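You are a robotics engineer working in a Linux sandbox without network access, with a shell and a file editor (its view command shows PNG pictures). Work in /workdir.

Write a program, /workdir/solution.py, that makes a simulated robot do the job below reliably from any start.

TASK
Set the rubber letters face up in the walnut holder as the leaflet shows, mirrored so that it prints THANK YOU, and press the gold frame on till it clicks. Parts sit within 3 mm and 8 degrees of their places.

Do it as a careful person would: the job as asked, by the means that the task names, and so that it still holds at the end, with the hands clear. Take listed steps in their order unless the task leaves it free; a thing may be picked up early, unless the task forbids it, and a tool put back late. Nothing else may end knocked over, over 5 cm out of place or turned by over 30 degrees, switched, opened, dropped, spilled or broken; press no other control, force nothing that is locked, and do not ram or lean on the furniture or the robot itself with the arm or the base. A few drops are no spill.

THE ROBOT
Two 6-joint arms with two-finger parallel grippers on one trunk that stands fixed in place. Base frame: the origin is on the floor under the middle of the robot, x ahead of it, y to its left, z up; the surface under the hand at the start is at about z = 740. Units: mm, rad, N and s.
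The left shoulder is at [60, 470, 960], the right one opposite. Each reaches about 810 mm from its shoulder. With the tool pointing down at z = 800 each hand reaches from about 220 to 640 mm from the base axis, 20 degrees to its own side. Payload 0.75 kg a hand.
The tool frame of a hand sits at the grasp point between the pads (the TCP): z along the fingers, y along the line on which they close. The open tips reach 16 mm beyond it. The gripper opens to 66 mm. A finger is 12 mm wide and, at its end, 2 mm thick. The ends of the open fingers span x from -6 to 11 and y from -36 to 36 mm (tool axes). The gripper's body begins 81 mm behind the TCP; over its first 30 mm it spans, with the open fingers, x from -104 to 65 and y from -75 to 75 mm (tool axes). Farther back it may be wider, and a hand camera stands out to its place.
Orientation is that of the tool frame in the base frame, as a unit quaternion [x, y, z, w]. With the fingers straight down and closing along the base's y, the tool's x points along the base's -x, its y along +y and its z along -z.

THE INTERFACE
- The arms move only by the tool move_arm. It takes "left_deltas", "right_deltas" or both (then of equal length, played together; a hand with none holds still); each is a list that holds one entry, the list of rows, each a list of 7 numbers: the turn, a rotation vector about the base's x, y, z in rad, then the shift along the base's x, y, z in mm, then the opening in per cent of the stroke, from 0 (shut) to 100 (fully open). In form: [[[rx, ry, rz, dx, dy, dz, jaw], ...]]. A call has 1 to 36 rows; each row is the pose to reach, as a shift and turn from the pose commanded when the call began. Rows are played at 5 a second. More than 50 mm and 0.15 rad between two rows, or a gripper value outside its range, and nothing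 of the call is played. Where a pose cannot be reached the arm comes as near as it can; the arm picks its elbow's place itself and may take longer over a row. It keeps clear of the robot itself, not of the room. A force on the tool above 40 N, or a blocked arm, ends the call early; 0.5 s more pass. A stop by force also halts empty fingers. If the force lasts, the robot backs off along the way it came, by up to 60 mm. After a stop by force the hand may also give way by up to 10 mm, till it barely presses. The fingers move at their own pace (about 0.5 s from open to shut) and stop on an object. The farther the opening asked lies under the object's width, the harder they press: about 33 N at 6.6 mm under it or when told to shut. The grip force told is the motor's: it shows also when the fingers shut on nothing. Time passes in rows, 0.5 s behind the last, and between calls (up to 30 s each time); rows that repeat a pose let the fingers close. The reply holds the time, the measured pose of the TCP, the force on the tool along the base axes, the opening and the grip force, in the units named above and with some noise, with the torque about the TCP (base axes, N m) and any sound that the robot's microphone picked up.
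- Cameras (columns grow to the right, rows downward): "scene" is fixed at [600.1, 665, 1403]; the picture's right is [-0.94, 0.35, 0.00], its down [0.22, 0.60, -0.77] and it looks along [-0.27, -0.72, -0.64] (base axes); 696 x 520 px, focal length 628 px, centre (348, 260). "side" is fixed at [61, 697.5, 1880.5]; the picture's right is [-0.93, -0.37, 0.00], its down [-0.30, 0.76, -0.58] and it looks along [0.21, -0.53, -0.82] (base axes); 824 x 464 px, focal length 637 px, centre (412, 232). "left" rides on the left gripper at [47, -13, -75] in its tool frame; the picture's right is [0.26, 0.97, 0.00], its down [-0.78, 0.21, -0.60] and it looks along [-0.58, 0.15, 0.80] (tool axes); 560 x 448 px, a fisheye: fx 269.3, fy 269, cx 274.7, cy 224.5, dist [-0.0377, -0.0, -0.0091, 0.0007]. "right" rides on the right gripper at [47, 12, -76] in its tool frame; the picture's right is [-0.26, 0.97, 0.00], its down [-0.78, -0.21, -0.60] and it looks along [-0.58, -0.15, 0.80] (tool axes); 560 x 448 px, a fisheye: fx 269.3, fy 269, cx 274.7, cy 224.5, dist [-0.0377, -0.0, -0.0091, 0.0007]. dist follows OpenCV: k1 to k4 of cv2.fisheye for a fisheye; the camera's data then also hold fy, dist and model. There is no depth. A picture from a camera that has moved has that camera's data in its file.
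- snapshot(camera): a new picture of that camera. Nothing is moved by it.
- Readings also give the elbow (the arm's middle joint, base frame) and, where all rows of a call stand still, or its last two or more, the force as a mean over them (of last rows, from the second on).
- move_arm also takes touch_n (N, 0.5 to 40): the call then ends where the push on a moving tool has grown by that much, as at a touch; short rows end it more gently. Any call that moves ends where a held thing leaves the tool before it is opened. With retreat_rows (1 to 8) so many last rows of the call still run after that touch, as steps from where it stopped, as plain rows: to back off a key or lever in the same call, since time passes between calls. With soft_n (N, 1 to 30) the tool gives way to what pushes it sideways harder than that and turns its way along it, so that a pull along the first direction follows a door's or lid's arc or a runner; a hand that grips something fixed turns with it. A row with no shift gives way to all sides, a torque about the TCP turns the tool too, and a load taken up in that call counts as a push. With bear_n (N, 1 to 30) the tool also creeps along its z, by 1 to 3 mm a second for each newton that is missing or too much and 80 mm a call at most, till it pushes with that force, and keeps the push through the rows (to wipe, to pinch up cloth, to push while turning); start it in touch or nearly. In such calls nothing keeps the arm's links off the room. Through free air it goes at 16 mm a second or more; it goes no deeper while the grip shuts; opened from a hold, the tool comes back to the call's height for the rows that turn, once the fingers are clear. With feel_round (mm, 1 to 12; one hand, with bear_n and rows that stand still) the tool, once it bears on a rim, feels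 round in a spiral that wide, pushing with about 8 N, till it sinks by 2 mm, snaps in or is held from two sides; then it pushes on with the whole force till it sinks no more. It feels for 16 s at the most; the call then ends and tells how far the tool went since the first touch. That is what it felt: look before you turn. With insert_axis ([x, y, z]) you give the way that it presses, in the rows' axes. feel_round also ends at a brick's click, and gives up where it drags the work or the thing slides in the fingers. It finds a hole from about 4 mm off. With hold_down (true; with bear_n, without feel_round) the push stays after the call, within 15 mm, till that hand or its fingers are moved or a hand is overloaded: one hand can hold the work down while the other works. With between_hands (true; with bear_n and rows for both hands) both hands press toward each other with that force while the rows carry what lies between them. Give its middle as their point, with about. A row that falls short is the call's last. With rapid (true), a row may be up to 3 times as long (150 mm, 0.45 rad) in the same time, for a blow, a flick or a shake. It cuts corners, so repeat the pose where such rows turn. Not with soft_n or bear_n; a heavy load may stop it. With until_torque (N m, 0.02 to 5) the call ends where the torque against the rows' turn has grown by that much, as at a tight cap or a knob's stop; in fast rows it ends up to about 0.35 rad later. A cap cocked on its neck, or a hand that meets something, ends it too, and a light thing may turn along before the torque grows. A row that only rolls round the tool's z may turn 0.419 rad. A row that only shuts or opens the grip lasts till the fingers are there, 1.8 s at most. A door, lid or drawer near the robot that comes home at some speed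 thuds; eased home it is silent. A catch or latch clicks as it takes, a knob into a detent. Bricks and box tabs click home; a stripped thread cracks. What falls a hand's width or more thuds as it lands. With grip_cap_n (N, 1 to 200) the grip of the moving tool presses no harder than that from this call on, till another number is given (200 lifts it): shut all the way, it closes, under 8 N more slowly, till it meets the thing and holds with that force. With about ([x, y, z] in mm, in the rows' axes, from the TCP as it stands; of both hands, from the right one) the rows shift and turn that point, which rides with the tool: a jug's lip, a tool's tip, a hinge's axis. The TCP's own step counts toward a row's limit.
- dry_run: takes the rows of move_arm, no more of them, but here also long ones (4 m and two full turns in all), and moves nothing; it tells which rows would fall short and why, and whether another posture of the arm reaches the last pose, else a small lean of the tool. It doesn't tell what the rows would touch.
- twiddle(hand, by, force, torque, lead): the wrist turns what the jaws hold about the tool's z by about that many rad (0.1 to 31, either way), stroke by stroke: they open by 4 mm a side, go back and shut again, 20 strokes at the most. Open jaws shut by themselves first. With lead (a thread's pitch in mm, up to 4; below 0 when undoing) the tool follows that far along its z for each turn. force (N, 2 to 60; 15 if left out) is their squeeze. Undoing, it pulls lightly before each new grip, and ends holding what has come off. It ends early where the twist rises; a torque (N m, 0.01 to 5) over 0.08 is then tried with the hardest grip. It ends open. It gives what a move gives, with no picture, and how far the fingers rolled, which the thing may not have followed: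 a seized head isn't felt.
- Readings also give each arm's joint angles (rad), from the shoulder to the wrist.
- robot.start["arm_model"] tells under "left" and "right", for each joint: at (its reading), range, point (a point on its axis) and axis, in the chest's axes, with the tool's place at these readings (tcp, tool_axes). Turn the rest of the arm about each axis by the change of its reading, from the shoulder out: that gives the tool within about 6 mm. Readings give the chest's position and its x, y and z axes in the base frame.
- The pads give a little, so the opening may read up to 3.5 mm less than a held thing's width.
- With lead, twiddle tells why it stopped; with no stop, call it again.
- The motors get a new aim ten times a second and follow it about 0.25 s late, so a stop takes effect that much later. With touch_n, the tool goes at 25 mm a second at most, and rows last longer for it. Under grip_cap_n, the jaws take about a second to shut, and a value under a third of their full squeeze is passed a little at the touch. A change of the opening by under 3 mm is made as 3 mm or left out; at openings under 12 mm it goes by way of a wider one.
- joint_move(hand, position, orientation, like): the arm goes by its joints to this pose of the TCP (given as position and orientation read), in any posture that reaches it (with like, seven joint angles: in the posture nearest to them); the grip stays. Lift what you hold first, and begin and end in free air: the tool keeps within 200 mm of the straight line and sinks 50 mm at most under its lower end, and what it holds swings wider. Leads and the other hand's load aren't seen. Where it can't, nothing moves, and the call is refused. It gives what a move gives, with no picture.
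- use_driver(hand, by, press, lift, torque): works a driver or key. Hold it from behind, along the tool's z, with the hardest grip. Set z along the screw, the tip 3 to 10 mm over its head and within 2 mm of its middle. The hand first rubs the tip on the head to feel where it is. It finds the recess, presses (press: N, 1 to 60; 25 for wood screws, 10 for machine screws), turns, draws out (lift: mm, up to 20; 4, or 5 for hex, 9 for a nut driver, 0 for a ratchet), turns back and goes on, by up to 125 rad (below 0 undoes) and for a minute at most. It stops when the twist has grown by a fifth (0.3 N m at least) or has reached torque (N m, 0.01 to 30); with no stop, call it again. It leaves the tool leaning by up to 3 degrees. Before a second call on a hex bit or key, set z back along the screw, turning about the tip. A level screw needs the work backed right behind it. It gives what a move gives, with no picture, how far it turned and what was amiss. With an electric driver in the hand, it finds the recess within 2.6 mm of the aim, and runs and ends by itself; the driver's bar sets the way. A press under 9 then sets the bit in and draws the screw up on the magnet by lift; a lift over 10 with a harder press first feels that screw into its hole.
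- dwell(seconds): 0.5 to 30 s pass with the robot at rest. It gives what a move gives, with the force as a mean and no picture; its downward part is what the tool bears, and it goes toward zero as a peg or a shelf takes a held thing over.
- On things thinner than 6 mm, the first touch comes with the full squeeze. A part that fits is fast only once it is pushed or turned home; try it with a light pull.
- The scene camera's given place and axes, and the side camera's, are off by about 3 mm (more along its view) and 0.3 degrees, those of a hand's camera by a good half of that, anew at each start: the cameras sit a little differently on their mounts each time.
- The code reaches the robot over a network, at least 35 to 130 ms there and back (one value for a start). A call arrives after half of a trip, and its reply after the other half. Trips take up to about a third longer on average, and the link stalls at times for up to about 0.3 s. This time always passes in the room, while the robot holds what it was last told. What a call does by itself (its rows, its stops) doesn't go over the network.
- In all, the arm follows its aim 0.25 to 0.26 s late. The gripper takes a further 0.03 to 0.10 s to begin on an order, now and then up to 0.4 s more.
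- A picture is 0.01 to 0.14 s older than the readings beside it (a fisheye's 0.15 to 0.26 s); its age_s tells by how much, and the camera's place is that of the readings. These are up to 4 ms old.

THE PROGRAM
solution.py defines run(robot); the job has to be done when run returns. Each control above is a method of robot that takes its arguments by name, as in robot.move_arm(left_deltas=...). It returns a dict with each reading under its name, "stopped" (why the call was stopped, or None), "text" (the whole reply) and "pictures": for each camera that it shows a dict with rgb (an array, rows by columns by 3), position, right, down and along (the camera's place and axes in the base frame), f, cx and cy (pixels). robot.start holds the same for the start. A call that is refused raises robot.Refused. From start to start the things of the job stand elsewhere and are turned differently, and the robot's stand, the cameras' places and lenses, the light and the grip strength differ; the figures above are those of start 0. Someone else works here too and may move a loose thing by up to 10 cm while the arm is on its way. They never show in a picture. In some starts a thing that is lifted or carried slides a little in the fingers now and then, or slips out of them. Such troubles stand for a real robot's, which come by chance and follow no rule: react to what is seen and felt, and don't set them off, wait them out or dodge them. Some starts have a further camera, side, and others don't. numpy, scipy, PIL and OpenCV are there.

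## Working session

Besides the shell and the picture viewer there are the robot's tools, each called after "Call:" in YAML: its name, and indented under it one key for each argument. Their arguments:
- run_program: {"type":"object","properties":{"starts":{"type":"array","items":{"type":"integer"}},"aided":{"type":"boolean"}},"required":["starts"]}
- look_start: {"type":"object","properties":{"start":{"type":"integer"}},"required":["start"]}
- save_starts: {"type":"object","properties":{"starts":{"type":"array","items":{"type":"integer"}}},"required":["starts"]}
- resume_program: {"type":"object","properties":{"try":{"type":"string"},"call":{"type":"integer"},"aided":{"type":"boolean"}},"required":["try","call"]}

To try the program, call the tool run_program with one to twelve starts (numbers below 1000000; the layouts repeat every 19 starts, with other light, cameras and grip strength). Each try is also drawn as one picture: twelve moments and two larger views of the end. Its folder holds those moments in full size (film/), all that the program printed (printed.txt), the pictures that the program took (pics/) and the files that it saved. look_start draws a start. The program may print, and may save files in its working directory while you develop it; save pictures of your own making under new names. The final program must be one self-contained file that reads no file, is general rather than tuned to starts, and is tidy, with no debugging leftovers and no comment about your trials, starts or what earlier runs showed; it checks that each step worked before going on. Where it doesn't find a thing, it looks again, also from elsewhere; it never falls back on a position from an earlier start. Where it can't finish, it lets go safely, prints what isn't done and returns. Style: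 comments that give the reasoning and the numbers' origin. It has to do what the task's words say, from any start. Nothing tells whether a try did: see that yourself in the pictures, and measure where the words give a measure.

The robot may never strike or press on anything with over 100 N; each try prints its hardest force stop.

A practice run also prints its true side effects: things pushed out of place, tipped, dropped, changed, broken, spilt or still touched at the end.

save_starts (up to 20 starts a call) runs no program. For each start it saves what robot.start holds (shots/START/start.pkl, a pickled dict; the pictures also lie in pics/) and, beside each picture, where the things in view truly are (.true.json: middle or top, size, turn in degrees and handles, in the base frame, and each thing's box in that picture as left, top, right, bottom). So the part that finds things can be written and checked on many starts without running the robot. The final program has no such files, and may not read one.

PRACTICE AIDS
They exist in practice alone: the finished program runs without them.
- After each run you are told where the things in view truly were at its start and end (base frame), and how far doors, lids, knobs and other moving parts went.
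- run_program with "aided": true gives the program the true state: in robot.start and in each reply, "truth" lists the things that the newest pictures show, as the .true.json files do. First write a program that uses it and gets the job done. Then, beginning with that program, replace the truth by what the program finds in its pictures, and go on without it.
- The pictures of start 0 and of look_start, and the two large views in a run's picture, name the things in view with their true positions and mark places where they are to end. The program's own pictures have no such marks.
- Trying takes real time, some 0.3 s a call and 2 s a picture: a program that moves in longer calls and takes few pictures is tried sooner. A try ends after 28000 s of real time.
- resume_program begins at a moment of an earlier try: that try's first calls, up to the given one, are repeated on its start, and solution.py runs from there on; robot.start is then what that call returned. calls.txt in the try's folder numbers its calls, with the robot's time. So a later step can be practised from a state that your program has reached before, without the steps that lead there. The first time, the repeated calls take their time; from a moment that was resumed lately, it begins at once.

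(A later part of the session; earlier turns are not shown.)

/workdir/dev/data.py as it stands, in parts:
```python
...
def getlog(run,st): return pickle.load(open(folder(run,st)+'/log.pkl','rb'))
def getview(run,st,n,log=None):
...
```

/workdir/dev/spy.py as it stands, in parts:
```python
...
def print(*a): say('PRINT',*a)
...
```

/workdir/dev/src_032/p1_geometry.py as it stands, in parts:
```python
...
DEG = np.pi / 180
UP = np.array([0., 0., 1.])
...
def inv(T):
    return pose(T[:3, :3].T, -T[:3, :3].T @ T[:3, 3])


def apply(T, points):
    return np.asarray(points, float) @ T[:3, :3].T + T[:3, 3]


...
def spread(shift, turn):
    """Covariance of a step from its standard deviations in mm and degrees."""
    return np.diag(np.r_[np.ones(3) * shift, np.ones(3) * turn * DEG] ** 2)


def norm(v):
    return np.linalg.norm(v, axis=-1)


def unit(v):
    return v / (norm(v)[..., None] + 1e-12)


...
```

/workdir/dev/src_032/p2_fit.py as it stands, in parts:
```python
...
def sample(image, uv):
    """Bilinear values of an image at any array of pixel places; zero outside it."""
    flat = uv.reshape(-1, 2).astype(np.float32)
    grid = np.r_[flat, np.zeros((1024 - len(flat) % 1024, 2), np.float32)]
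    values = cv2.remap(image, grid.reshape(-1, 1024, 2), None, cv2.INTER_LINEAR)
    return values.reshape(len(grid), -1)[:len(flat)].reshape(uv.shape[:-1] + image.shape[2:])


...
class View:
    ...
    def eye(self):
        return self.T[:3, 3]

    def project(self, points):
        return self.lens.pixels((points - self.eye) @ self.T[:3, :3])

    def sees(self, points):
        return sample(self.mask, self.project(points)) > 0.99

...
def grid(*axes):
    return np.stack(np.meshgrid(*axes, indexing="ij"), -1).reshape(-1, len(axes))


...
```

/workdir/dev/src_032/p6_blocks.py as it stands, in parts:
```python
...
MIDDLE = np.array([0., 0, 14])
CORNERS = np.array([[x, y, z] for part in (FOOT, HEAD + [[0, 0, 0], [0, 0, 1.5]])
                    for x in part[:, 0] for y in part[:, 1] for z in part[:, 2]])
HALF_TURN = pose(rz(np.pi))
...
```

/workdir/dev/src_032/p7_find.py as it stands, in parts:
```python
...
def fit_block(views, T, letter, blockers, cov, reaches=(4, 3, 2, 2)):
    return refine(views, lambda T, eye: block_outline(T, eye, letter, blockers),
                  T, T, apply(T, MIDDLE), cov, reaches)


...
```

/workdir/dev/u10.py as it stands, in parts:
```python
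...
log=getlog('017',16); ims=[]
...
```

View /tmp/t2.png

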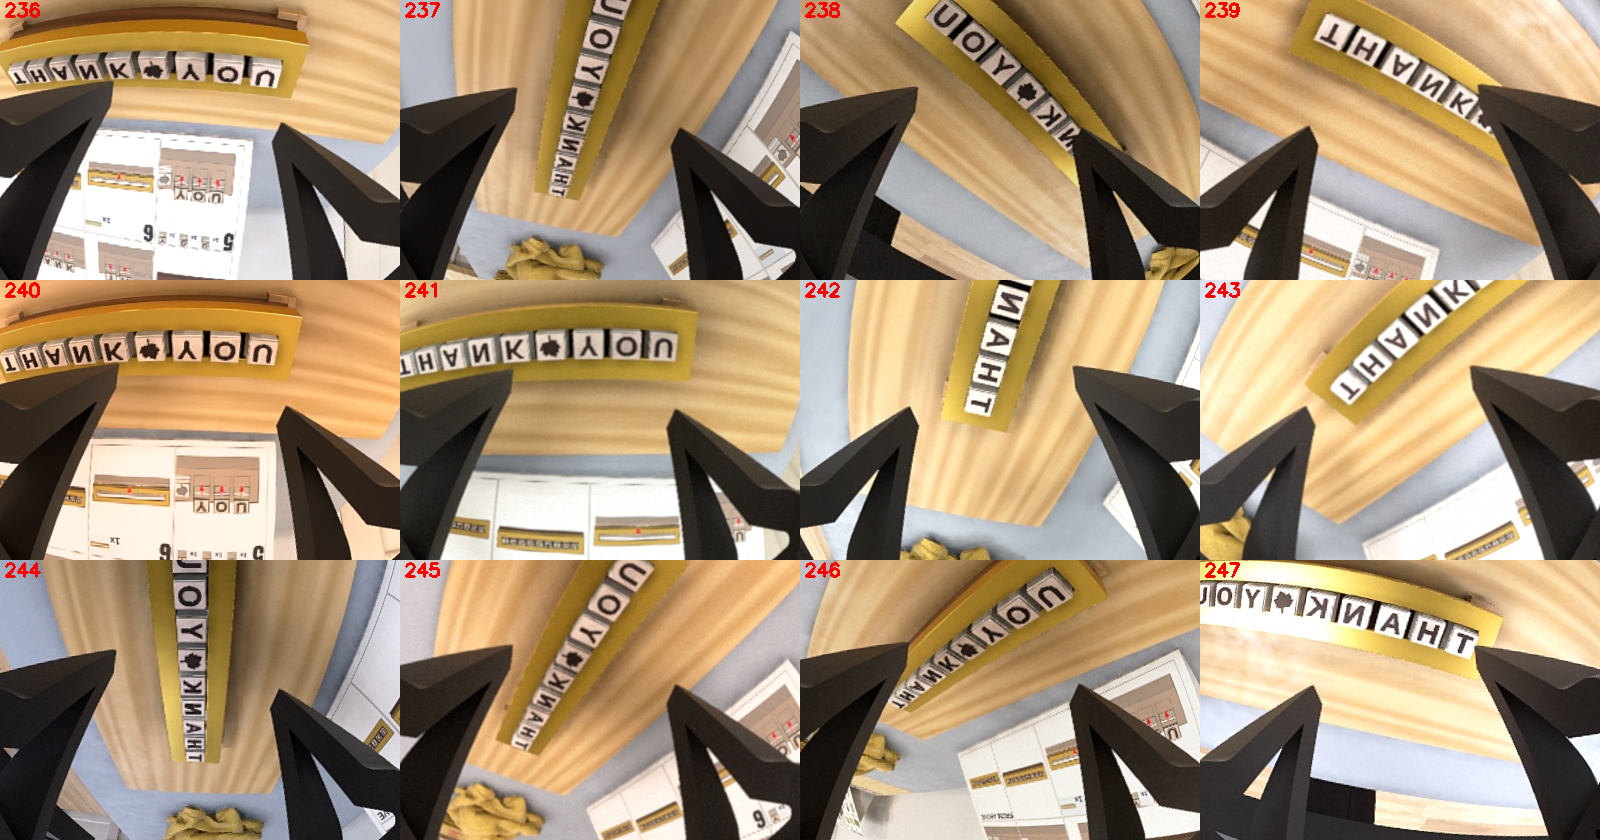

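View /tmp/t.png

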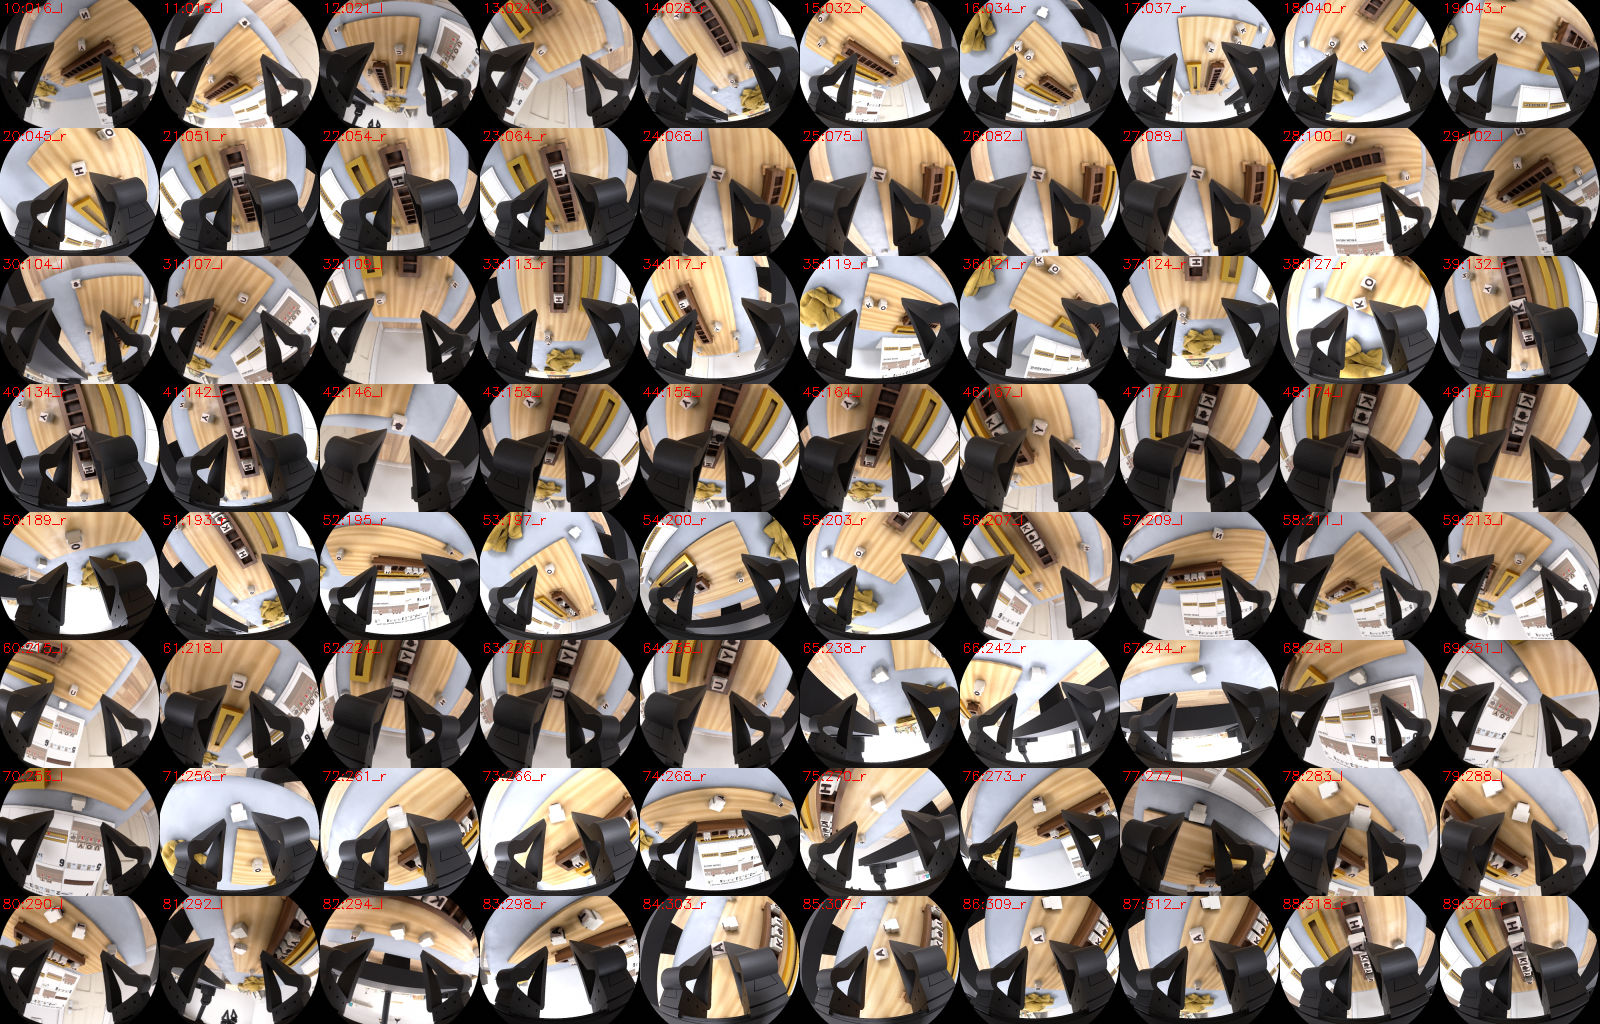

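```bash
cd /workdir/dev && cat > sym.py <<'E'
"""Mean rectified faces of N, O (and H) by their true turn, next to their half turns."""
import sys,os; os.environ['OMP_NUM_THREADS']=os.environ['OPENBLAS_NUM_THREADS']='1'
from data import *
import multiprocessing
cv2.setNumThreads(1)
s=np.arange(-13,13.01,0.2); z=np.arange(28,-0.01,-0.2)
def faces():
    top=grid(s,s,[27.2]).reshape(len(s),len(s),3)[:,::-1].transpose(1,0,2)
    out={'top':(top,UP)}
    for k,(a,sg) in {'+x':(0,1),'-x':(0,-1),'+y':(1,1),'-y':(1,-1)}.items():
        n=np.eye(3)[a]*sg; r=np.cross(UP,n)
        d=np.where((z<16)&(a==1),12,9.)
        out[k]=(z[:,None,None]*UP+s[None,:,None]*r+d[:,None,None]*n,n)
    return out
F=faces()
def one(d):
    run,st=d.split('/')[-2].split('_start'); log=getlog(run,st); out=[]
    for e in log:
        if e[0]!='look' or not e[6] or e[8] is not None: continue
        near=[(l,T) for l,T in e[13] if l in ('N','O','H') and T[2,2]>.98 and norm(T[:3,3]-e[3][:3,3])<200]
        if not near: continue
        v=getview(run,st,e[1],log)
        for l,T in near:
            t=v.truth.get(f'letter {l.lower()} block')
            if not t or t.get('tilt',0)>2 or not v.sees(apply(T,CORNERS)).all(): continue
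            d_=(np.arctan2(T[1,0],T[0,0])/DEG-t['yaw']+180)%360-180
            if 8<abs(d_)<172: continue
            if abs(d_)>90: T=T@HALF_TURN
            f=fit_block([v],T,None,[],spread(1,1))
            if f.share<0.6: continue
            T=f.T; eye=unit(apply(inv(T),v.eye)-MIDDLE)
            for k,(P,n) in F.items():
                if eye@n>(0.8 if k=='top' else 0.35):
                    im=sample(v.rgb,v.project(apply(T,P))).mean(-1); out.append((l,k,im/np.percentile(im[20:-20,25:-25],80)))
    return out
if __name__=='__main__':
    D=[d for d in sorted(glob.glob('/workdir/runs/*/log.pkl')) if int(d.split('/')[-2][:3]) in (23,24,26,30,31)]
    with multiprocessing.Pool(2) as p: R=[x for r in p.map(one,D,1) for x in r]
    rows=[]
    for l in 'NOH':
        m={k:np.mean([r[2] for r in R if r[:2]==(l,k)] or [F[k][0][...,0]*0],0) for k in F}
        print(l,{k:sum(r[:2]==(l,k) for r in R) for k in F})
        pad=lambda a:np.pad(a,((0,141-len(a)),(0,4)))
        t=m['top']
        rows.append(np.hstack([pad(a) for a in (t,t[::-1,::-1],0.5+2*(t-t[::-1,::-1]),m['+x'],m['-x'],m['+y'],m['-y'])]))
    cv2.imwrite('/tmp/t.png',cv2.resize(np.uint8(np.clip(np.vstack(rows)*200,0,255)),None,fx=1.5,fy=1.5))
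E
python3 sym.py
```

```text
N {'top': 32, '+x': 8, '-x': 9, '+y': 6, '-y': 7}
O {'top': 35, '+x': 9, '-x': 5, '+y': 2, '-y': 10}
H {'top': 49, '+x': 3, '-x': 1, '+y': 1, '-y': 0}
```

View /tmp/t.png

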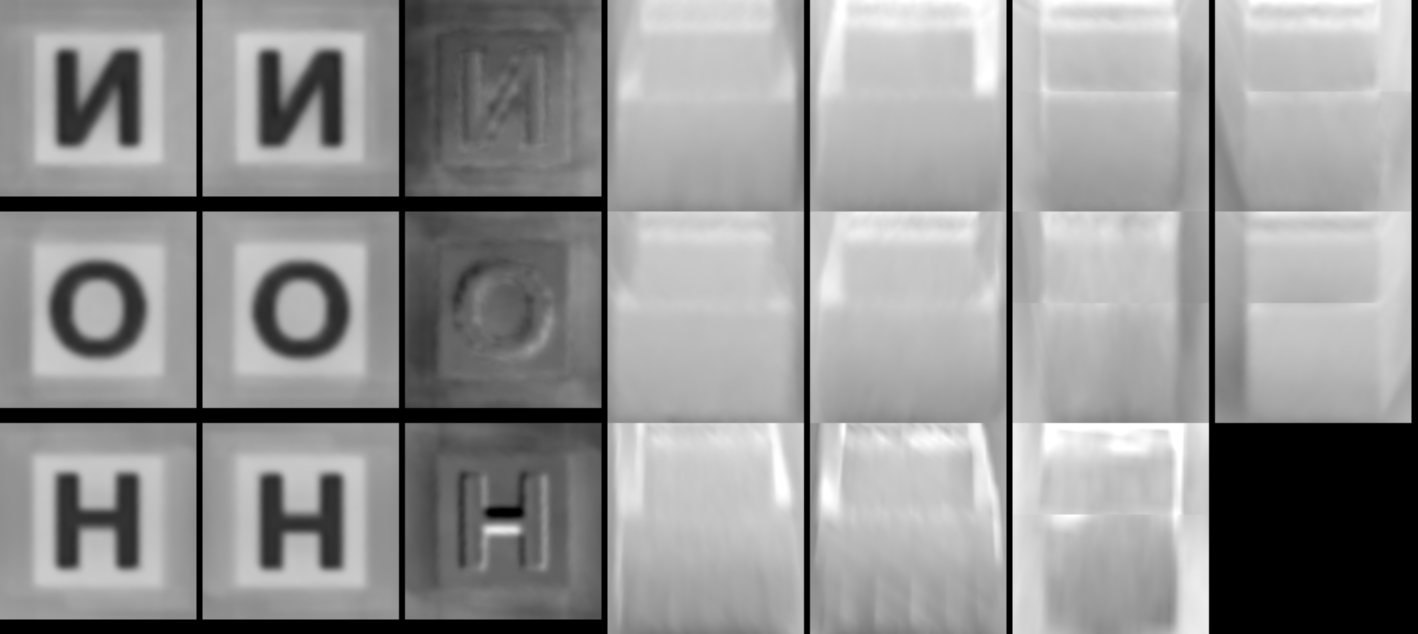

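Call:
run_program:
  starts: [248,249,250,251,252,253,254,255,256,257,258,259]

```text
start 248: the program ran to its end; ended at 663 s after 338 calls; force stops 0; side effects: none; picture: runs/033_start248/film.png
truly, at the start (base frame, mm): letter t block middle [270.0, 161.0, 749.0], turned 48.0 degrees; letter h block middle [526.0, -220.0, 764.0], turned 146.0 degrees; letter a block middle [362.0, -334.0, 764.0], turned -99.0 degrees; letter n block middle [371.0, -76.0, 764.0], turned 154.0 degrees; letter k block middle [515.0, -321.0, 764.0], turned 84.0 degrees; maple leaf block middle [301.0, -19.0, 764.0], turned 56.0 degrees; letter y block middle [397.0, 100.0, 764.0], turned 75.0 degrees; letter o block middle [373.0, -232.0, 764.0], turned -117.0 degrees; letter u block middle [566.0, 162.0, 749.0], turned 63.0 degrees; gold retaining frame middle [505.0, -65.0, 757.0], turned -90.0 degrees; walnut stamp holder middle [420.0, -65.0, 765.0], turned -90.0 degrees; letter stamp board middle [420.0, -65.0, 749.0], turned -90.0 degrees; leaf-stamped t-shirt middle [448.0, -506.0, 770.0], its own corners (two of the hem, then the upper outer ends) [[467.0, -458.0, 742.0], [462.0, -523.0, 741.0], [465.0, -590.0, 741.0], [409.0, -444.0, 741.0]], the middle of its top edge [437.0, -559.0, 767.0], 21% lying open; leaflet middle [688.0, -103.0, 873.0], turned -91.0 degrees
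truly, at the end (base frame, mm): letter t block middle [420.0, -157.0, 782.0], turned -90.0 degrees; letter h block middle [420.0, -134.0, 782.0], turned -90.0 degrees; letter a block middle [420.0, -111.0, 782.0], turned -90.0 degrees; letter n block middle [420.0, -88.0, 782.0], turned 90.0 degrees; letter k block middle [420.0, -65.0, 782.0], turned -90.0 degrees; maple leaf block middle [420.0, -42.0, 782.0], turned -90.0 degrees; letter y block middle [420.0, -19.0, 782.0], turned -90.0 degrees; letter o block middle [419.0, 4.0, 782.0], turned 90.0 degrees; letter u block middle [419.0, 27.0, 782.0], turned -90.0 degrees; gold retaining frame middle [420.0, -65.0, 780.0], turned -90.0 degrees; leaf-stamped t-shirt middle [448.0, -506.0, 770.0], its own corners (two of the hem, then the upper outer ends) [[467.0, -458.0, 742.0], [462.0, -523.0, 741.0], [465.0, -590.0, 741.0], [409.0, -444.0, 741.0]], the middle of its top edge [437.0, -559.0, 767.0], 21% lying open; walnut stamp holder middle [420.0, -65.0, 765.0], turned -90.0 degrees; letter stamp board middle [420.0, -65.0, 749.0], turned -90.0 degrees
truly, parts that move: door lever turns from 0 (shut) to 40 (open) degrees: -0 at the start, -0 to -0 on the way, -0 at the end
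The stamp is set and closed.

start 249: the program ran to its end; ended at 583 s after 307 calls; force stops 0; side effects: none; picture: runs/033_start249/film.png
truly, at the start (base frame, mm): letter t block middle [287.0, 121.0, 759.0], turned 120.0 degrees; letter h block middle [467.0, -343.0, 764.0], turned -115.0 degrees; letter a block middle [427.0, -363.0, 764.0], turned 26.0 degrees; letter n block middle [478.0, 25.0, 764.0], turned 91.0 degrees; letter k block middle [452.0, -285.0, 764.0], turned -154.0 degrees; maple leaf block middle [328.0, -206.0, 764.0], turned 50.0 degrees; letter y block middle [401.0, 64.0, 764.0], turned 75.0 degrees; letter o block middle [278.0, -277.0, 749.0], turned 110.0 degrees; letter u block middle [357.0, 112.0, 764.0], turned 70.0 degrees; gold retaining frame middle [505.0, -115.0, 757.0], turned -90.0 degrees; walnut stamp holder middle [420.0, -115.0, 765.0], turned -90.0 degrees; letter stamp board middle [420.0, -115.0, 749.0], turned -90.0 degrees; leaflet middle [669.0, -90.0, 873.0], turned -93.0 degrees
truly, at the end (base frame, mm): letter t block middle [420.0, -207.0, 782.0], turned -90.0 degrees; letter h block middle [420.0, -184.0, 782.0], turned -90.0 degrees; letter a block middle [420.0, -161.0, 782.0], turned -90.0 degrees; letter n block middle [420.0, -138.0, 782.0], turned 90.0 degrees; letter k block middle [420.0, -115.0, 782.0], turned -90.0 degrees; maple leaf block middle [420.0, -92.0, 782.0], turned -90.0 degrees; letter y block middle [420.0, -69.0, 782.0], turned -90.0 degrees; letter o block middle [420.0, -46.0, 782.0], turned 90.0 degrees; letter u block middle [420.0, -23.0, 782.0], turned -90.0 degrees; gold retaining frame middle [420.0, -115.0, 780.0], turned -90.0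 degrees; leaf-stamped t-shirt middle [448.0, -556.0, 770.0], its own corners (two of the hem, then the upper outer ends) [[467.0, -508.0, 742.0], [462.0, -573.0, 741.0], [465.0, -640.0, 741.0], [409.0, -494.0, 741.0]], the middle of its top edge [437.0, -609.0, 767.0], 21% lying open; walnut stamp holder middle [420.0, -115.0, 765.0], turned -90.0 degrees; letter stamp board middle [420.0, -115.0, 749.0], turned -90.0 degrees
The stamp is set and closed.

start 250: the program ran to its end; ended at 662 s after 340 calls; force stops 0; side effects: none; picture: runs/033_start250/film.png
truly, at the start (base frame, mm): letter t block middle [520.0, 286.0, 764.0], turned 140.0 degrees; letter h block middle [480.0, -273.0, 752.0], turned 166.0 degrees; letter a block middle [318.0, -119.0, 764.0], turned 55.0 degrees; letter n block middle [301.0, -1.0, 764.0], turned -123.0 degrees; letter k block middle [432.0, -145.0, 764.0], turned -9.0 degrees; maple leaf block middle [278.0, 238.0, 749.0], turned -30.0 degrees; letter y block middle [337.0, 158.0, 764.0], turned -94.0 degrees; letter o block middle [414.0, -214.0, 764.0], turned 136.0 degrees; letter u block middle [345.0, 230.0, 764.0], turned 122.0 degrees; gold retaining frame middle [505.0, 35.0, 757.0], turned -90.0 degrees; walnut stamp holder middle [420.0, 35.0, 765.0], turned -90.0 degrees; letter stamp board middle [420.0, 35.0, 749.0], turned -90.0 degrees; leaflet middle [684.0, -1.0, 873.0], turned -93.0 degrees; leaf-stamped t-shirt middle [448.0, -406.0, 770.0], its own corners (two of the hem, then the upper outer ends) [[467.0, -358.0, 742.0], [462.0, -423.0, 741.0], [465.0, -490.0, 741.0], [409.0, -344.0, 741.0]], the middle of its top edge [437.0, -459.0, 767.0], 21% lying open
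truly, at the end (base frame, mm): letter t block middle [419.0, -56.0, 782.0], turned -90.0 degrees; letter h block middle [419.0, -33.0, 782.0], turned -90.0 degrees; letter a block middle [419.0, -10.0, 782.0], turned -90.0 degrees; letter n block middle [419.0, 13.0, 782.0], turned -90.0 degrees; letter k block middle [419.0, 35.0, 782.0], turned -90.0 degrees; maple leaf block middle [419.0, 59.0, 782.0], turned -91.0 degrees; letter y block middle [419.0, 82.0, 782.0], turned -90.0 degrees; letter o block middle [419.0, 105.0, 782.0], turned 90.0 degrees; letter u block middle [419.0, 128.0, 782.0], turned -90.0 degrees; gold retaining frame middle [420.0, 35.0, 780.0], turned -90.0 degrees; leaf-stamped t-shirt middle [448.0, -406.0, 770.0], its own corners (two of the hem, then the upper outer ends) [[467.0, -358.0, 742.0], [462.0, -423.0, 741.0], [465.0, -490.0, 741.0], [409.0, -344.0, 741.0]], the middle of its top edge [437.0, -459.0, 767.0], 21% lying open; folded yellow t-shirt middle [410.0, -711.0, 750.0], turned -91.0 degrees; walnut stamp holder middle [420.0, 35.0, 765.0], turned -90.0 degrees; letter stamp board middle [420.0, 35.0, 749.0], turned -90.0 degrees
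The stamp is set and closed.

start 251: the program ran to its end; ended at 583 s after 309 calls; force stops 0; side effects: none; picture: runs/033_start251/film.png
truly, at the start (base frame, mm): letter t block middle [307.0, 117.0, 764.0], turned 6.0 degrees; letter h block middle [302.0, -304.0, 764.0], turned -46.0 degrees; letter a block middle [427.0, -232.0, 764.0], turned -34.0 degrees; letter n block middle [309.0, 232.0, 749.0], turned -50.0 degrees; letter k block middle [398.0, -319.0, 764.0], turned 110.0 degrees; maple leaf block middle [490.0, 94.0, 764.0], turned -30.0 degrees; letter y block middle [400.0, 98.0, 764.0], turned -103.0 degrees; letter o block middle [327.0, -199.0, 764.0], turned -54.0 degrees; letter u block middle [401.0, 202.0, 764.0], turned 152.0 degrees; gold retaining frame middle [505.0, -65.0, 757.0], turned -90.0 degrees; walnut stamp holder middle [420.0, -65.0, 765.0], turned -90.0 degrees; letter stamp board middle [420.0, -65.0, 749.0], turned -90.0 degrees
truly, at the end (base frame, mm): letter t block middle [419.0, -157.0, 782.0], turned -90.0 degrees; letter h block middle [420.0, -134.0, 782.0], turned -90.0 degrees; letter a block middle [420.0, -111.0, 782.0], turned -90.0 degrees; letter n block middle [419.0, -88.0, 782.0], turned -90.0 degrees; letter k block middle [419.0, -64.0, 782.0], turned -90.0 degrees; maple leaf block middle [420.0, -41.0, 782.0], turned -90.0 degrees; letter y block middle [419.0, -18.0, 782.0], turned -90.0 degrees; letter o block middle [419.0, 4.0, 782.0], turned 90.0 degrees; letter u block middle [420.0, 28.0, 782.0], turned -90.0 degrees; gold retaining frame middle [420.0, -65.0, 780.0], turned -90.0 degrees; leaf-stamped t-shirt middle [448.0, -506.0, 770.0], its own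 corners (two of the hem, then the upper outer ends) [[467.0, -458.0, 742.0], [462.0, -523.0, 741.0], [465.0, -590.0, 741.0], [409.0, -444.0, 741.0]], the middle of its top edge [437.0, -559.0, 767.0], 21% lying open; walnut stamp holder middle [420.0, -65.0, 765.0], turned -90.0 degrees; letter stamp board middle [420.0, -65.0, 749.0], turned -90.0 degrees
Looking again: a block is not where it was.
The stamp is set and closed.

start 252: the program ran to its end; ended at 626 s after 335 calls; force stops 0; side effects: none; picture: runs/033_start252/film.png
truly, at the start (base frame, mm): letter t block middle [536.0, 131.0, 764.0], turned 33.0 degrees; letter h block middle [413.0, -329.0, 764.0], turned -169.0 degrees; letter a block middle [358.0, -370.0, 764.0], turned -43.0 degrees; letter n block middle [479.0, 9.0, 764.0], turned 139.0 degrees; letter k block middle [472.0, -380.0, 764.0], turned 82.0 degrees; maple leaf block middle [440.0, 79.0, 764.0], turned 52.0 degrees; letter y block middle [430.0, 34.0, 764.0], turned -88.0 degrees; letter o block middle [303.0, -253.0, 764.0], turned -17.0 degrees; letter u block middle [261.0, 153.0, 752.0], turned -65.0 degrees; gold retaining frame middle [508.0, -149.0, 757.0], turned 96.0 degrees; walnut stamp holder middle [420.0, -115.0, 765.0], turned -90.0 degrees; letter stamp board middle [420.0, -115.0, 749.0], turned -90.0 degrees; leaf-stamped t-shirt middle [448.0, -556.0, 770.0], its own corners (two of the hem, then the upper outer ends) [[467.0, -508.0, 742.0], [462.0, -573.0, 741.0], [465.0, -640.0, 741.0], [409.0, -494.0, 741.0]], the middle of its top edge [437.0, -609.0, 767.0], 21% lying open; leaflet middle [684.0, -124.0, 873.0], turned -87.0 degrees
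truly, at the end (base frame, mm): letter t block middle [419.0, -207.0, 782.0], turned -90.0 degrees; letter h block middle [419.0, -185.0, 782.0], turned -90.0 degrees; letter a block middle [419.0, -161.0, 782.0], turned -90.0 degrees; letter n block middle [419.0, -139.0, 782.0], turned -90.0 degrees; letter k block middle [419.0, -115.0, 782.0], turned -89.0 degrees; maple leaf block middle [419.0, -92.0, 782.0], turned -90.0 degrees; letter y block middle [420.0, -69.0, 782.0], turned -90.0 degrees; letter o block middle [419.0, -46.0, 782.0], turned -90.0 degrees; letter u block middle [420.0, -23.0, 782.0], turned -90.0 degrees; gold retaining frame middle [420.0, -115.0, 780.0], turned 90.0 degrees; leaf-stamped t-shirt middle [448.0, -556.0, 770.0], its own corners (two of the hem, then the upper outer ends) [[467.0, -508.0, 742.0], [462.0, -573.0, 741.0], [465.0, -640.0, 741.0], [409.0, -494.0, 741.0]], the middle of its top edge [437.0, -609.0, 767.0], 21% lying open; walnut stamp holder middle [420.0, -115.0, 765.0], turned -90.0 degrees; letter stamp board middle [420.0, -115.0, 749.0], turned -90.0 degrees
The stamp is set and closed.

start 253: the program ran to its end; ended at 541 s after 284 calls; force stops 0; side effects: none; picture: runs/033_start253/film.png
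truly, at the start (base frame, mm): letter t block middle [502.0, 301.0, 764.0], turned 166.0 degrees; letter h block middle [314.0, -188.0, 764.0], turned -113.0 degrees; letter a block middle [469.0, -134.0, 764.0], turned 158.0 degrees; letter n block middle [346.0, 8.0, 764.0], turned 74.0 degrees; letter k block middle [318.0, -281.0, 754.0], turned 180.0 degrees; maple leaf block middle [326.0, 298.0, 764.0], turned 61.0 degrees; letter y block middle [351.0, 81.0, 764.0], turned -18.0 degrees; letter o block middle [415.0, -232.0, 764.0], turned -136.0 degrees; letter u block middle [530.0, 257.0, 764.0], turned 7.0 degrees; gold retaining frame middle [505.0, 35.0, 757.0], turned -90.0 degrees; walnut stamp holder middle [420.0, 35.0, 765.0], turned -90.0 degrees; letter stamp board middle [420.0, 35.0, 749.0], turned -90.0 degrees; leaflet middle [685.0, -26.0, 873.0], turned -92.0 degrees; leaf-stamped t-shirt middle [448.0, -406.0, 770.0], its own corners (two of the hem, then the upper outer ends) [[467.0, -358.0, 742.0], [462.0, -423.0, 741.0], [465.0, -490.0, 741.0], [409.0, -344.0, 741.0]], the middle of its top edge [437.0, -459.0, 767.0], 21% lying open
truly, at the end (base frame, mm): letter t block middle [419.0, -58.0, 782.0], turned -91.0 degrees; letter h block middle [420.0, -34.0, 782.0], turned -90.0 degrees; letter a block middle [420.0, -11.0, 782.0], turned -90.0 degrees; letter n block middle [420.0, 12.0, 782.0], turned 90.0 degrees; letter k block middle [420.0, 35.0, 782.0], turned -90.0 degrees; maple leaf block middle [420.0, 57.0, 782.0], turned -90.0 degrees; letter y block middle [420.0, 81.0, 782.0], turned -90.0 degrees; letter o block middle [420.0, 103.0, 782.0], turned 90.0 degrees; letter u block middle [420.0, 126.0, 782.0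], turned -91.0 degrees; gold retaining frame middle [420.0, 34.0, 780.0], turned -90.0 degrees; leaf-stamped t-shirt middle [448.0, -406.0, 770.0], its own corners (two of the hem, then the upper outer ends) [[467.0, -358.0, 742.0], [462.0, -423.0, 741.0], [465.0, -490.0, 741.0], [409.0, -344.0, 741.0]], the middle of its top edge [437.0, -459.0, 767.0], 21% lying open; folded yellow t-shirt middle [410.0, -711.0, 750.0], turned -91.0 degrees; walnut stamp holder middle [420.0, 34.0, 765.0], turned -90.0 degrees; letter stamp board middle [420.0, 35.0, 749.0], turned -90.0 degrees
The stamp is set and closed.

start 254: the program ran to its end; ended at 664 s after 318 calls; force stops 0; side effects: none; picture: runs/033_start254/film.png
truly, at the start (base frame, mm): letter t block middle [486.0, 266.0, 764.0], turned 25.0 degrees; letter h block middle [470.0, -142.0, 764.0], turned -21.0 degrees; letter a block middle [449.0, -271.0, 749.0], turned -149.0 degrees; letter n block middle [332.0, 287.0, 764.0], turned 103.0 degrees; letter k block middle [287.0, -221.0, 764.0], turned 132.0 degrees; maple leaf block middle [269.0, 302.0, 764.0], turned -54.0 degrees; letter y block middle [291.0, 149.0, 764.0], turned -179.0 degrees; letter o block middle [348.0, -170.0, 764.0], turned -154.0 degrees; letter u block middle [407.0, 257.0, 764.0], turned 144.0 degrees; gold retaining frame middle [455.0, 35.0, 757.0], turned -90.0 degrees; walnut stamp holder middle [370.0, 35.0, 765.0], turned -90.0 degrees; letter stamp board middle [370.0, 35.0, 749.0], turned -90.0 degrees; leaflet middle [623.0, -37.0, 873.0], turned -84.0 degrees
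truly, at the end (base frame, mm): letter t block middle [370.0, -57.0, 782.0], turned -90.0 degrees; letter h block middle [370.0, -34.0, 782.0], turned -90.0 degrees; letter a block middle [370.0, -11.0, 782.0], turned -90.0 degrees; letter n block middle [370.0, 12.0, 782.0], turned 90.0 degrees; letter k block middle [370.0, 35.0, 782.0], turned -90.0 degrees; maple leaf block middle [370.0, 58.0, 782.0], turned -90.0 degrees; letter y block middle [370.0, 81.0, 782.0], turned -90.0 degrees; letter o block middle [370.0, 104.0, 782.0], turned 90.0 degrees; letter u block middle [370.0, 127.0, 782.0], turned -90.0 degrees; gold retaining frame middle [370.0, 35.0, 780.0], turned -90.0 degrees; leaf-stamped t-shirt middle [398.0, -406.0, 770.0], its own corners (two of the hem, then the upper outer ends) [[417.0, -358.0, 742.0], [412.0, -423.0, 741.0], [415.0, -490.0, 741.0], [359.0, -344.0, 741.0]], the middle of its top edge [387.0, -459.0, 767.0], 21% lying open; folded yellow t-shirt middle [360.0, -711.0, 750.0], turned -91.0 degrees; walnut stamp holder middle [370.0, 35.0, 765.0], turned -90.0 degrees; letter stamp board middle [370.0, 35.0, 749.0], turned -90.0 degrees
Looking again: a block does not show.
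The stamp is set and closed.

start 255: the program ran to its end; ended at 785 s after 372 calls; force stops 0; side effects: none; picture: runs/033_start255/film.png
truly, at the start (base frame, mm): letter t block middle [365.0, -94.0, 764.0], turned -171.0 degrees; letter h block middle [581.0, -267.0, 764.0], turned -24.0 degrees; letter a block middle [411.0, -232.0, 764.0], turned 92.0 degrees; letter n block middle [364.0, -162.0, 764.0], turned -148.0 degrees; letter k block middle [410.0, -414.0, 749.0], turned 27.0 degrees; maple leaf block middle [472.0, 192.0, 752.0], turned -153.0 degrees; letter y block middle [438.0, 74.0, 764.0], turned 116.0 degrees; letter o block middle [472.0, -342.0, 764.0], turned 156.0 degrees; letter u block middle [420.0, 127.0, 764.0], turned 27.0 degrees; gold retaining frame middle [555.0, -115.0, 757.0], turned -90.0 degrees; walnut stamp holder middle [470.0, -115.0, 765.0], turned -90.0 degrees; letter stamp board middle [470.0, -115.0, 749.0], turned -90.0 degrees; leaf-stamped t-shirt middle [498.0, -556.0, 770.0], its own corners (two of the hem, then the upper outer ends) [[517.0, -508.0, 742.0], [512.0, -573.0, 741.0], [515.0, -640.0, 741.0], [459.0, -494.0, 741.0]], the middle of its top edge [487.0, -609.0, 767.0], 21% lying open; leaflet middle [719.0, -218.0, 873.0], turned -90.0 degrees
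truly, at the end (base frame, mm): letter t block middle [469.0, -207.0, 782.0], turned -90.0 degrees; letter h block middle [470.0, -185.0, 782.0], turned -90.0 degrees; letter a block middle [470.0, -161.0, 782.0], turned -90.0 degrees; letter n block middle [470.0, -139.0, 782.0], turned -90.0 degrees; letter k block middle [469.0, -116.0, 782.0], turned -90.0 degrees; maple leaf block middle [470.0, -92.0, 782.0], turned -89.0 degrees; letter y block middle [469.0, -70.0, 782.0], turned -90.0 degrees; letter o block middle [469.0, -46.0, 782.0], turned 90.0 degrees; letter u block middle [469.0, -23.0, 782.0], turned -90.0 degrees; gold retaining frame middle [470.0, -115.0, 780.0], turned -90.0 degrees; leaf-stamped t-shirt middle [498.0, -556.0, 770.0], its own corners (two of the hem, then the upper outer ends) [[517.0, -508.0, 742.0], [512.0, -573.0, 741.0], [515.0, -640.0, 741.0], [459.0, -494.0, 741.0]], the middle of its top edge [487.0, -609.0, 767.0], 21% lying open; walnut stamp holder middle [470.0, -115.0, 765.0], turned -90.0 degrees; letter stamp board middle [470.0, -115.0, 749.0], turned -90.0 degrees
Looking again: a block is not where it was.
The stamp is set and closed.

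start 256: the program ran to its end; ended at 561 s after 302 calls; force stops 0; side effects: none; picture: runs/033_start256/film.png
truly, at the start (base frame, mm): letter t block middle [460.0, 126.0, 764.0], turned 38.0 degrees; letter h block middle [428.0, -274.0, 764.0], turned -78.0 degrees; letter a block middle [306.0, -271.0, 764.0], turned -105.0 degrees; letter n block middle [385.0, 233.0, 752.0], turned -13.0 degrees; letter k block middle [327.0, -202.0, 764.0], turned 149.0 degrees; maple leaf block middle [348.0, -123.0, 764.0], turned 23.0 degrees; letter y block middle [337.0, -33.0, 764.0], turned 65.0 degrees; letter o block middle [526.0, -269.0, 764.0], turned -84.0 degrees; letter u block middle [321.0, 113.0, 764.0], turned -126.0 degrees; gold retaining frame middle [505.0, -65.0, 757.0], turned -90.0 degrees; walnut stamp holder middle [420.0, -65.0, 765.0], turned -90.0 degrees; letter stamp board middle [420.0, -65.0, 749.0], turned -90.0 degrees; leaf-stamped t-shirt middle [448.0, -506.0, 770.0], its own corners (two of the hem, then the upper outer ends) [[467.0, -458.0, 742.0], [462.0, -523.0, 741.0], [465.0, -590.0, 741.0], [409.0, -444.0, 741.0]], the middle of its top edge [437.0, -559.0, 767.0], 21% lying open; leaflet middle [686.0, -141.0, 873.0], turned -84.0 degrees
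truly, at the end (base frame, mm): letter t block middle [419.0, -158.0, 782.0], turned -90.0 degrees; letter h block middle [419.0, -135.0, 782.0], turned -90.0 degrees; letter a block middle [419.0, -112.0, 782.0], turned -90.0 degrees; letter n block middle [419.0, -88.0, 782.0], turned -90.0 degrees; letter k block middle [419.0, -65.0, 782.0], turned -90.0 degrees; maple leaf block middle [419.0, -42.0, 782.0], turned -90.0 degrees; letter y block middle [419.0, -19.0, 782.0], turned -90.0 degrees; letter o block middle [419.0, 3.0, 782.0], turned -90.0 degrees; letter u block middle [419.0, 27.0, 782.0], turned -90.0 degrees; gold retaining frame middle [420.0, -65.0, 780.0], turned -90.0 degrees; leaf-stamped t-shirt middle [448.0, -506.0, 770.0], its own corners (two of the hem, then the upper outer ends) [[467.0, -458.0, 742.0], [462.0, -523.0, 741.0], [465.0, -590.0, 741.0], [409.0, -444.0, 741.0]], the middle of its top edge [437.0, -559.0, 767.0], 21% lying open; walnut stamp holder middle [420.0, -65.0, 765.0], turned -90.0 degrees; letter stamp board middle [420.0, -65.0, 749.0], turned -90.0 degrees
truly, parts that move: door lever turns from 0 (shut) to 40 (open) degrees: -0 at the start, -0 to -0 on the way, -0 at the end
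Looking again: a block does not show.
The stamp is set and closed.

start 257: the program ran to its end; ended at 793 s after 371 calls; force stops 0; side effects: none; picture: runs/033_start257/film.png
truly, at the start (base frame, mm): letter t block middle [318.0, 209.0, 764.0], turned -78.0 degrees; letter h block middle [493.0, -303.0, 749.0], turned -125.0 degrees; letter a block middle [405.0, -190.0, 764.0], turned -75.0 degrees; letter n block middle [371.0, 182.0, 764.0], turned -131.0 degrees; letter k block middle [348.0, -143.0, 764.0], turned 15.0 degrees; maple leaf block middle [435.0, 176.0, 764.0], turned 102.0 degrees; letter y block middle [373.0, 130.0, 764.0], turned 33.0 degrees; letter o block middle [303.0, -267.0, 764.0], turned 31.0 degrees; letter u block middle [277.0, 176.0, 749.0], turned -6.0 degrees; gold retaining frame middle [505.0, -15.0, 757.0], turned -90.0 degrees; walnut stamp holder middle [420.0, -15.0, 765.0], turned -90.0 degrees; letter stamp board middle [420.0, -15.0, 749.0], turned -90.0 degrees; leaflet middle [690.0, 0.0, 873.0], turned -87.0 degrees; leaf-stamped t-shirt middle [448.0, -456.0, 770.0], its own corners (two of the hem, then the upper outer ends) [[467.0, -408.0, 742.0], [462.0, -473.0, 741.0], [465.0, -540.0, 741.0], [409.0, -394.0, 741.0]], the middle of its top edge [437.0, -509.0, 767.0], 21% lying open
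truly, at the end (base frame, mm): letter t block middle [421.0, -106.0, 782.0], turned -90.0 degrees; letter h block middle [421.0, -84.0, 782.0], turned -90.0 degrees; letter a block middle [420.0, -61.0, 782.0], turned -90.0 degrees; letter n block middle [420.0, -38.0, 782.0], turned -90.0 degrees; letter k block middle [420.0, -15.0, 782.0], turned -90.0 degrees; maple leaf block middle [420.0, 8.0, 782.0], turned -90.0 degrees; letter y block middle [420.0, 31.0, 782.0], turned -91.0 degrees; letter o block middle [420.0, 54.0, 782.0], turned -89.0 degrees; letter u block middle [419.0, 77.0, 782.0], turned -90.0 degrees; gold retaining frame middle [420.0, -15.0, 780.0], turned -90.0 degrees; leaf-stamped t-shirt middle [448.0, -456.0, 770.0], its own corners (two of the hem, then the upper outer ends) [[467.0, -408.0, 742.0], [462.0, -473.0, 741.0], [465.0, -540.0, 741.0], [409.0, -394.0, 741.0]], the middle of its top edge [437.0, -509.0, 767.0], 21% lying open; walnut stamp holder middle [420.0, -15.0, 765.0], turned -90.0 degrees
truly, parts that move: door lever turns from 0 (shut) to 40 (open) degrees: -0 at the start, -0 to -0 on the way, -0 at the end
Looking again: a block is not where it was.
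The stamp is set and closed.

start 258: the program ran to its end; ended at 632 s after 328 calls; force stops 0; side effects: none; picture: runs/033_start258/film.png
truly, at the start (base frame, mm): letter t block middle [279.0, 173.0, 764.0], turned 30.0 degrees; letter h block middle [471.0, -272.0, 749.0], turned 26.0 degrees; letter a block middle [459.0, -121.0, 764.0], turned 34.0 degrees; letter n block middle [276.0, 277.0, 764.0], turned 138.0 degrees; letter k block middle [278.0, -162.0, 764.0], turned 56.0 degrees; maple leaf block middle [292.0, 15.0, 764.0], turned 153.0 degrees; letter y block middle [363.0, 205.0, 764.0], turned -175.0 degrees; letter o block middle [309.0, -89.0, 764.0], turned 1.0 degrees; letter u block middle [506.0, 292.0, 754.0], turned -58.0 degrees; gold retaining frame middle [455.0, 35.0, 757.0], turned -90.0 degrees; walnut stamp holder middle [370.0, 35.0, 765.0], turned -90.0 degrees; letter stamp board middle [370.0, 35.0, 749.0], turned -90.0 degrees; leaflet middle [644.0, -50.0, 873.0], turned -93.0 degrees; leaf-stamped t-shirt middle [398.0, -406.0, 770.0], its own corners (two of the hem, then the upper outer ends) [[417.0, -358.0, 742.0], [412.0, -423.0, 741.0], [415.0, -490.0, 741.0], [359.0, -344.0, 741.0]], the middle of its top edge [387.0, -459.0, 767.0], 21% lying open
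truly, at the end (base frame, mm): letter t block middle [370.0, -56.0, 782.0], turned -90.0 degrees; letter h block middle [369.0, -34.0, 782.0], turned -90.0 degrees; letter a block middle [370.0, -11.0, 782.0], turned -90.0 degrees; letter n block middle [370.0, 12.0, 782.0], turned 90.0 degrees; letter k block middle [370.0, 35.0, 782.0], turned -90.0 degrees; maple leaf block middle [370.0, 58.0, 782.0], turned -90.0 degrees; letter y block middle [370.0, 81.0, 782.0], turned -90.0 degrees; letter o block middle [369.0, 104.0, 782.0], turned -90.0 degrees; letter u block middle [370.0, 127.0, 782.0], turned -90.0 degrees; gold retaining frame middle [370.0, 35.0, 780.0], turned -90.0 degrees; leaf-stamped t-shirt middle [398.0, -406.0, 770.0], its own corners (two of the hem, then the upper outer ends) [[417.0, -358.0, 742.0], [412.0, -423.0, 741.0], [415.0, -490.0, 741.0], [359.0, -344.0, 741.0]], the middle of its top edge [387.0, -459.0, 767.0], 21% lying open; folded yellow t-shirt middle [360.0, -711.0, 750.0], turned -91.0 degrees; walnut stamp holder middle [370.0, 35.0, 765.0], turned -90.0 degrees; letter stamp board middle [370.0, 35.0, 749.0], turned -90.0 degrees
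Looking again: a block is not where it was.
The stamp is set and closed.

start 259: the program ran to its end; ended at 513 s after 287 calls; force stops 0; side effects: none; picture: runs/033_start259/film.png
truly, at the start (base frame, mm): letter t block middle [535.0, 139.0, 764.0], turned 72.0 degrees; letter h block middle [404.0, -310.0, 764.0], turned 95.0 degrees; letter a block middle [400.0, -259.0, 764.0], turned 82.0 degrees; letter n block middle [330.0, -55.0, 764.0], turned -55.0 degrees; letter k block middle [306.0, -223.0, 764.0], turned -130.0 degrees; maple leaf block middle [308.0, 105.0, 764.0], turned 176.0 degrees; letter y block middle [424.0, 74.0, 764.0], turned -147.0 degrees; letter o block middle [453.0, -252.0, 764.0], turned -58.0 degrees; letter u block middle [308.0, 187.0, 764.0], turned 61.0 degrees; gold retaining frame middle [505.0, -65.0, 757.0], turned -90.0 degrees; walnut stamp holder middle [420.0, -65.0, 765.0], turned -90.0 degrees; letter stamp board middle [420.0, -65.0, 749.0], turned -90.0 degrees; leaflet middle [660.0, -137.0, 873.0], turned -88.0 degrees; leaf-stamped t-shirt middle [448.0, -506.0, 770.0], its own corners (two of the hem, then the upper outer ends) [[467.0, -458.0, 742.0], [462.0, -523.0, 741.0], [465.0, -590.0, 741.0], [409.0, -444.0, 741.0]], the middle of its top edge [437.0, -559.0, 767.0], 21% lying open
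truly, at the end (base frame, mm): letter t block middle [419.0, -157.0, 782.0], turned -90.0 degrees; letter h block middle [419.0, -134.0, 782.0], turned -89.0 degrees; letter a block middle [419.0, -111.0, 782.0], turned -90.0 degrees; letter n block middle [419.0, -88.0, 782.0], turned -90.0 degrees; letter k block middle [419.0, -66.0, 782.0], turned -90.0 degrees; maple leaf block middle [419.0, -43.0, 782.0], turned -90.0 degrees; letter y block middle [419.0, -20.0, 782.0], turned -90.0 degrees; letter o block middle [419.0, 4.0, 782.0], turned -90.0 degrees; letter u block middle [419.0, 27.0, 782.0], turned -90.0 degrees; gold retaining frame middle [419.0, -65.0, 780.0], turned -90.0 degrees; leaf-stamped t-shirt middle [448.0, -506.0, 770.0], its own corners (two of the hem, then the upper outer ends) [[467.0, -458.0, 742.0], [462.0, -523.0, 741.0], [465.0, -590.0, 741.0], [409.0, -444.0, 741.0]], the middle of its top edge [437.0, -559.0, 767.0], 21% lying open; walnut stamp holder middle [419.0, -65.0, 765.0], turned -90.0 degrees; letter stamp board middle [420.0, -65.0, 749.0], turned -90.0 degrees
Looking again: a block is not where it was.
The stamp is set and closed.
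```

```bash
cd /workdir; head -30 dev/replay.py; sed -n 60,72p runs/033_start259/calls.txt; ls runs/033_start259/pics | sed -n 40,44p
```

```text
"""Replays one arm's learning from the pictures of an unlogged try (needs a logged try of the same start)."""
from data import *
import core
def files(d): return sorted(glob.glob(d+'/pics/*.png'),key=lambda f:int(f.split('/')[-1].split('_')[0]))
def num(f): return int(f.split('/')[-1].split('_')[0])
def replay(run,logged,st,hand,seated_at,board,verbose=True):
    d=folder(run,st); L=[e for e in getlog(logged,st) if e[0]=='look']; F=[f for f in files(folder(logged,st)) if f.endswith(('left.png','right.png'))][-len(L):]
    e,f=[(e,f) for e,f in zip(L,F) if e[2]==hand][0]
    given=inv(chain(hand,e[7])[0])@camera_pose(picture(folder(logged,st),num(f),hand))
    arm=Arm.__new__(Arm); arm.hand=hand; arm.begin_learning(inv(board)); arm.mount=inv(e[4])@e[3]
    out=[]
    for k,f in enumerate(files(d)):
        if not f.endswith(hand+'.png') or num(f)<5: continue
        p=picture(d,num(f),hand); arm.q=joints_for(hand,camera_pose(p)@inv(given))
        v=View(p,arm.mount); arm.width=max((17,23,27,32,38,49.5,64,66),key=lambda w:refine([v],lambda T,eye:finger_outline(w),np.eye(4),np.eye(4),v.eye,spread(.3,.05),(3,2)).share)
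        v=View(p,arm.tool@arm.mount); mask_fingers(v,arm.tool,arm.width)
        sc=Scene(); sc.seated=seated_at(k); sc.frame=pose(p=[85,0,10]); sc.leaflet=L[-1][12]
        before=arm.tool; last=[]
        old=arm.learn; ok=place_view(arm,v,sc.seated,sc.things(grow=1.5))
        f_=refine([v],lambda T,eye:ground_outline(eye,sc.seated,sc.things(grow=1.5)),np.eye(4),np.eye(4),arm.tool[:3,3],spread(.1,.02),(2,))
        if verbose: print(k,num(f),'w%d'%arm.width,'ok' if ok else 'NO','share %.2f seen %3.0f'%(f_.share,f_.seen),'moved %.1f'%norm(step_between(before,arm.tool,apply(before,PAD))[:3]),'rest',arm.rest*[1,1,1,57,57,57])
        out.append((k,ok,v))
    return out
if __name__=='__main__':
    order={26:0,31:1,35:2,39:3,47:6,51:7,55:8,74:5,81:4}
    replay('029','030',217,'left',lambda k:{s for j,s in order.items() if j<=k},pose(p=[470,-115,740]))
60 116.2 s snapshot
61 120.0 s move_arm
62 120.0 s snapshot
63 123.8 s move_arm
64 123.9 s snapshot
65 125.8 s move_arm
66 127.0 s move_arm
67 128.0 s move_arm
68 135.0 s move_arm
69 136.8 s move_arm
70 136.9 s snapshot
71 138.4 s move_arm
72 138.5 s snapshot
040_left.png
047_left.json
047_left.png
052_left.json
052_left.png
```

```bash
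cd /workdir/dev && cat > /tmp/q.py <<'E'
import glob,cv2,numpy as np
ims=[]
for run,st in [('032',237),('032',245),('032',247),('033',251),('033',255),('033',257),('033',258),('033',259),('033',254),('033',256)]:
    F=sorted(glob.glob(f'/workdir/runs/{run}_start{st}/pics/*.png'),key=lambda f:int(f.split('/')[-1].split('_')[0]))
    n=np.array([int(f.split('/')[-1].split('_')[0]) for f in F]); h=[f.split('_')[-1][0] for f in F]
    ks=[k for k in range(18,len(F)-10) if len(set(h[k:k+5]))==1 and len(set(h[k+5:k+10]))==1 and h[k]!=h[k+5] and np.diff(n[k:k+10]).max()<=5]
    print(st,ks,[n[k] for k in ks])
    for k in ks[-1:]:
        im=cv2.imread(F[k-1])[0:300,80:480]; cv2.putText(im,f'{st} pic {k-1}',(4,16),0,0.6,(0,0,255),2); ims.append(im)
ims+=[ims[0]*0]*(-len(ims)%4)
cv2.imwrite('/tmp/t.png',np.vstack([np.hstack(ims[k:k+4]) for k in range(0,len(ims),4)]))
E
python3 /tmp/q.py
```

```text
237 [20] [np.int64(47)]
245 [51] [np.int64(197)]
247 [28, 51, 78] [np.int64(100), np.int64(193), np.int64(283)]
251 [20] [np.int64(47)]
255 [33] [np.int64(118)]
257 [] []
258 [24] [np.int64(72)]
259 [36] [np.int64(129)]
254 [65] [np.int64(271)]
256 [64] [np.int64(251)]
```

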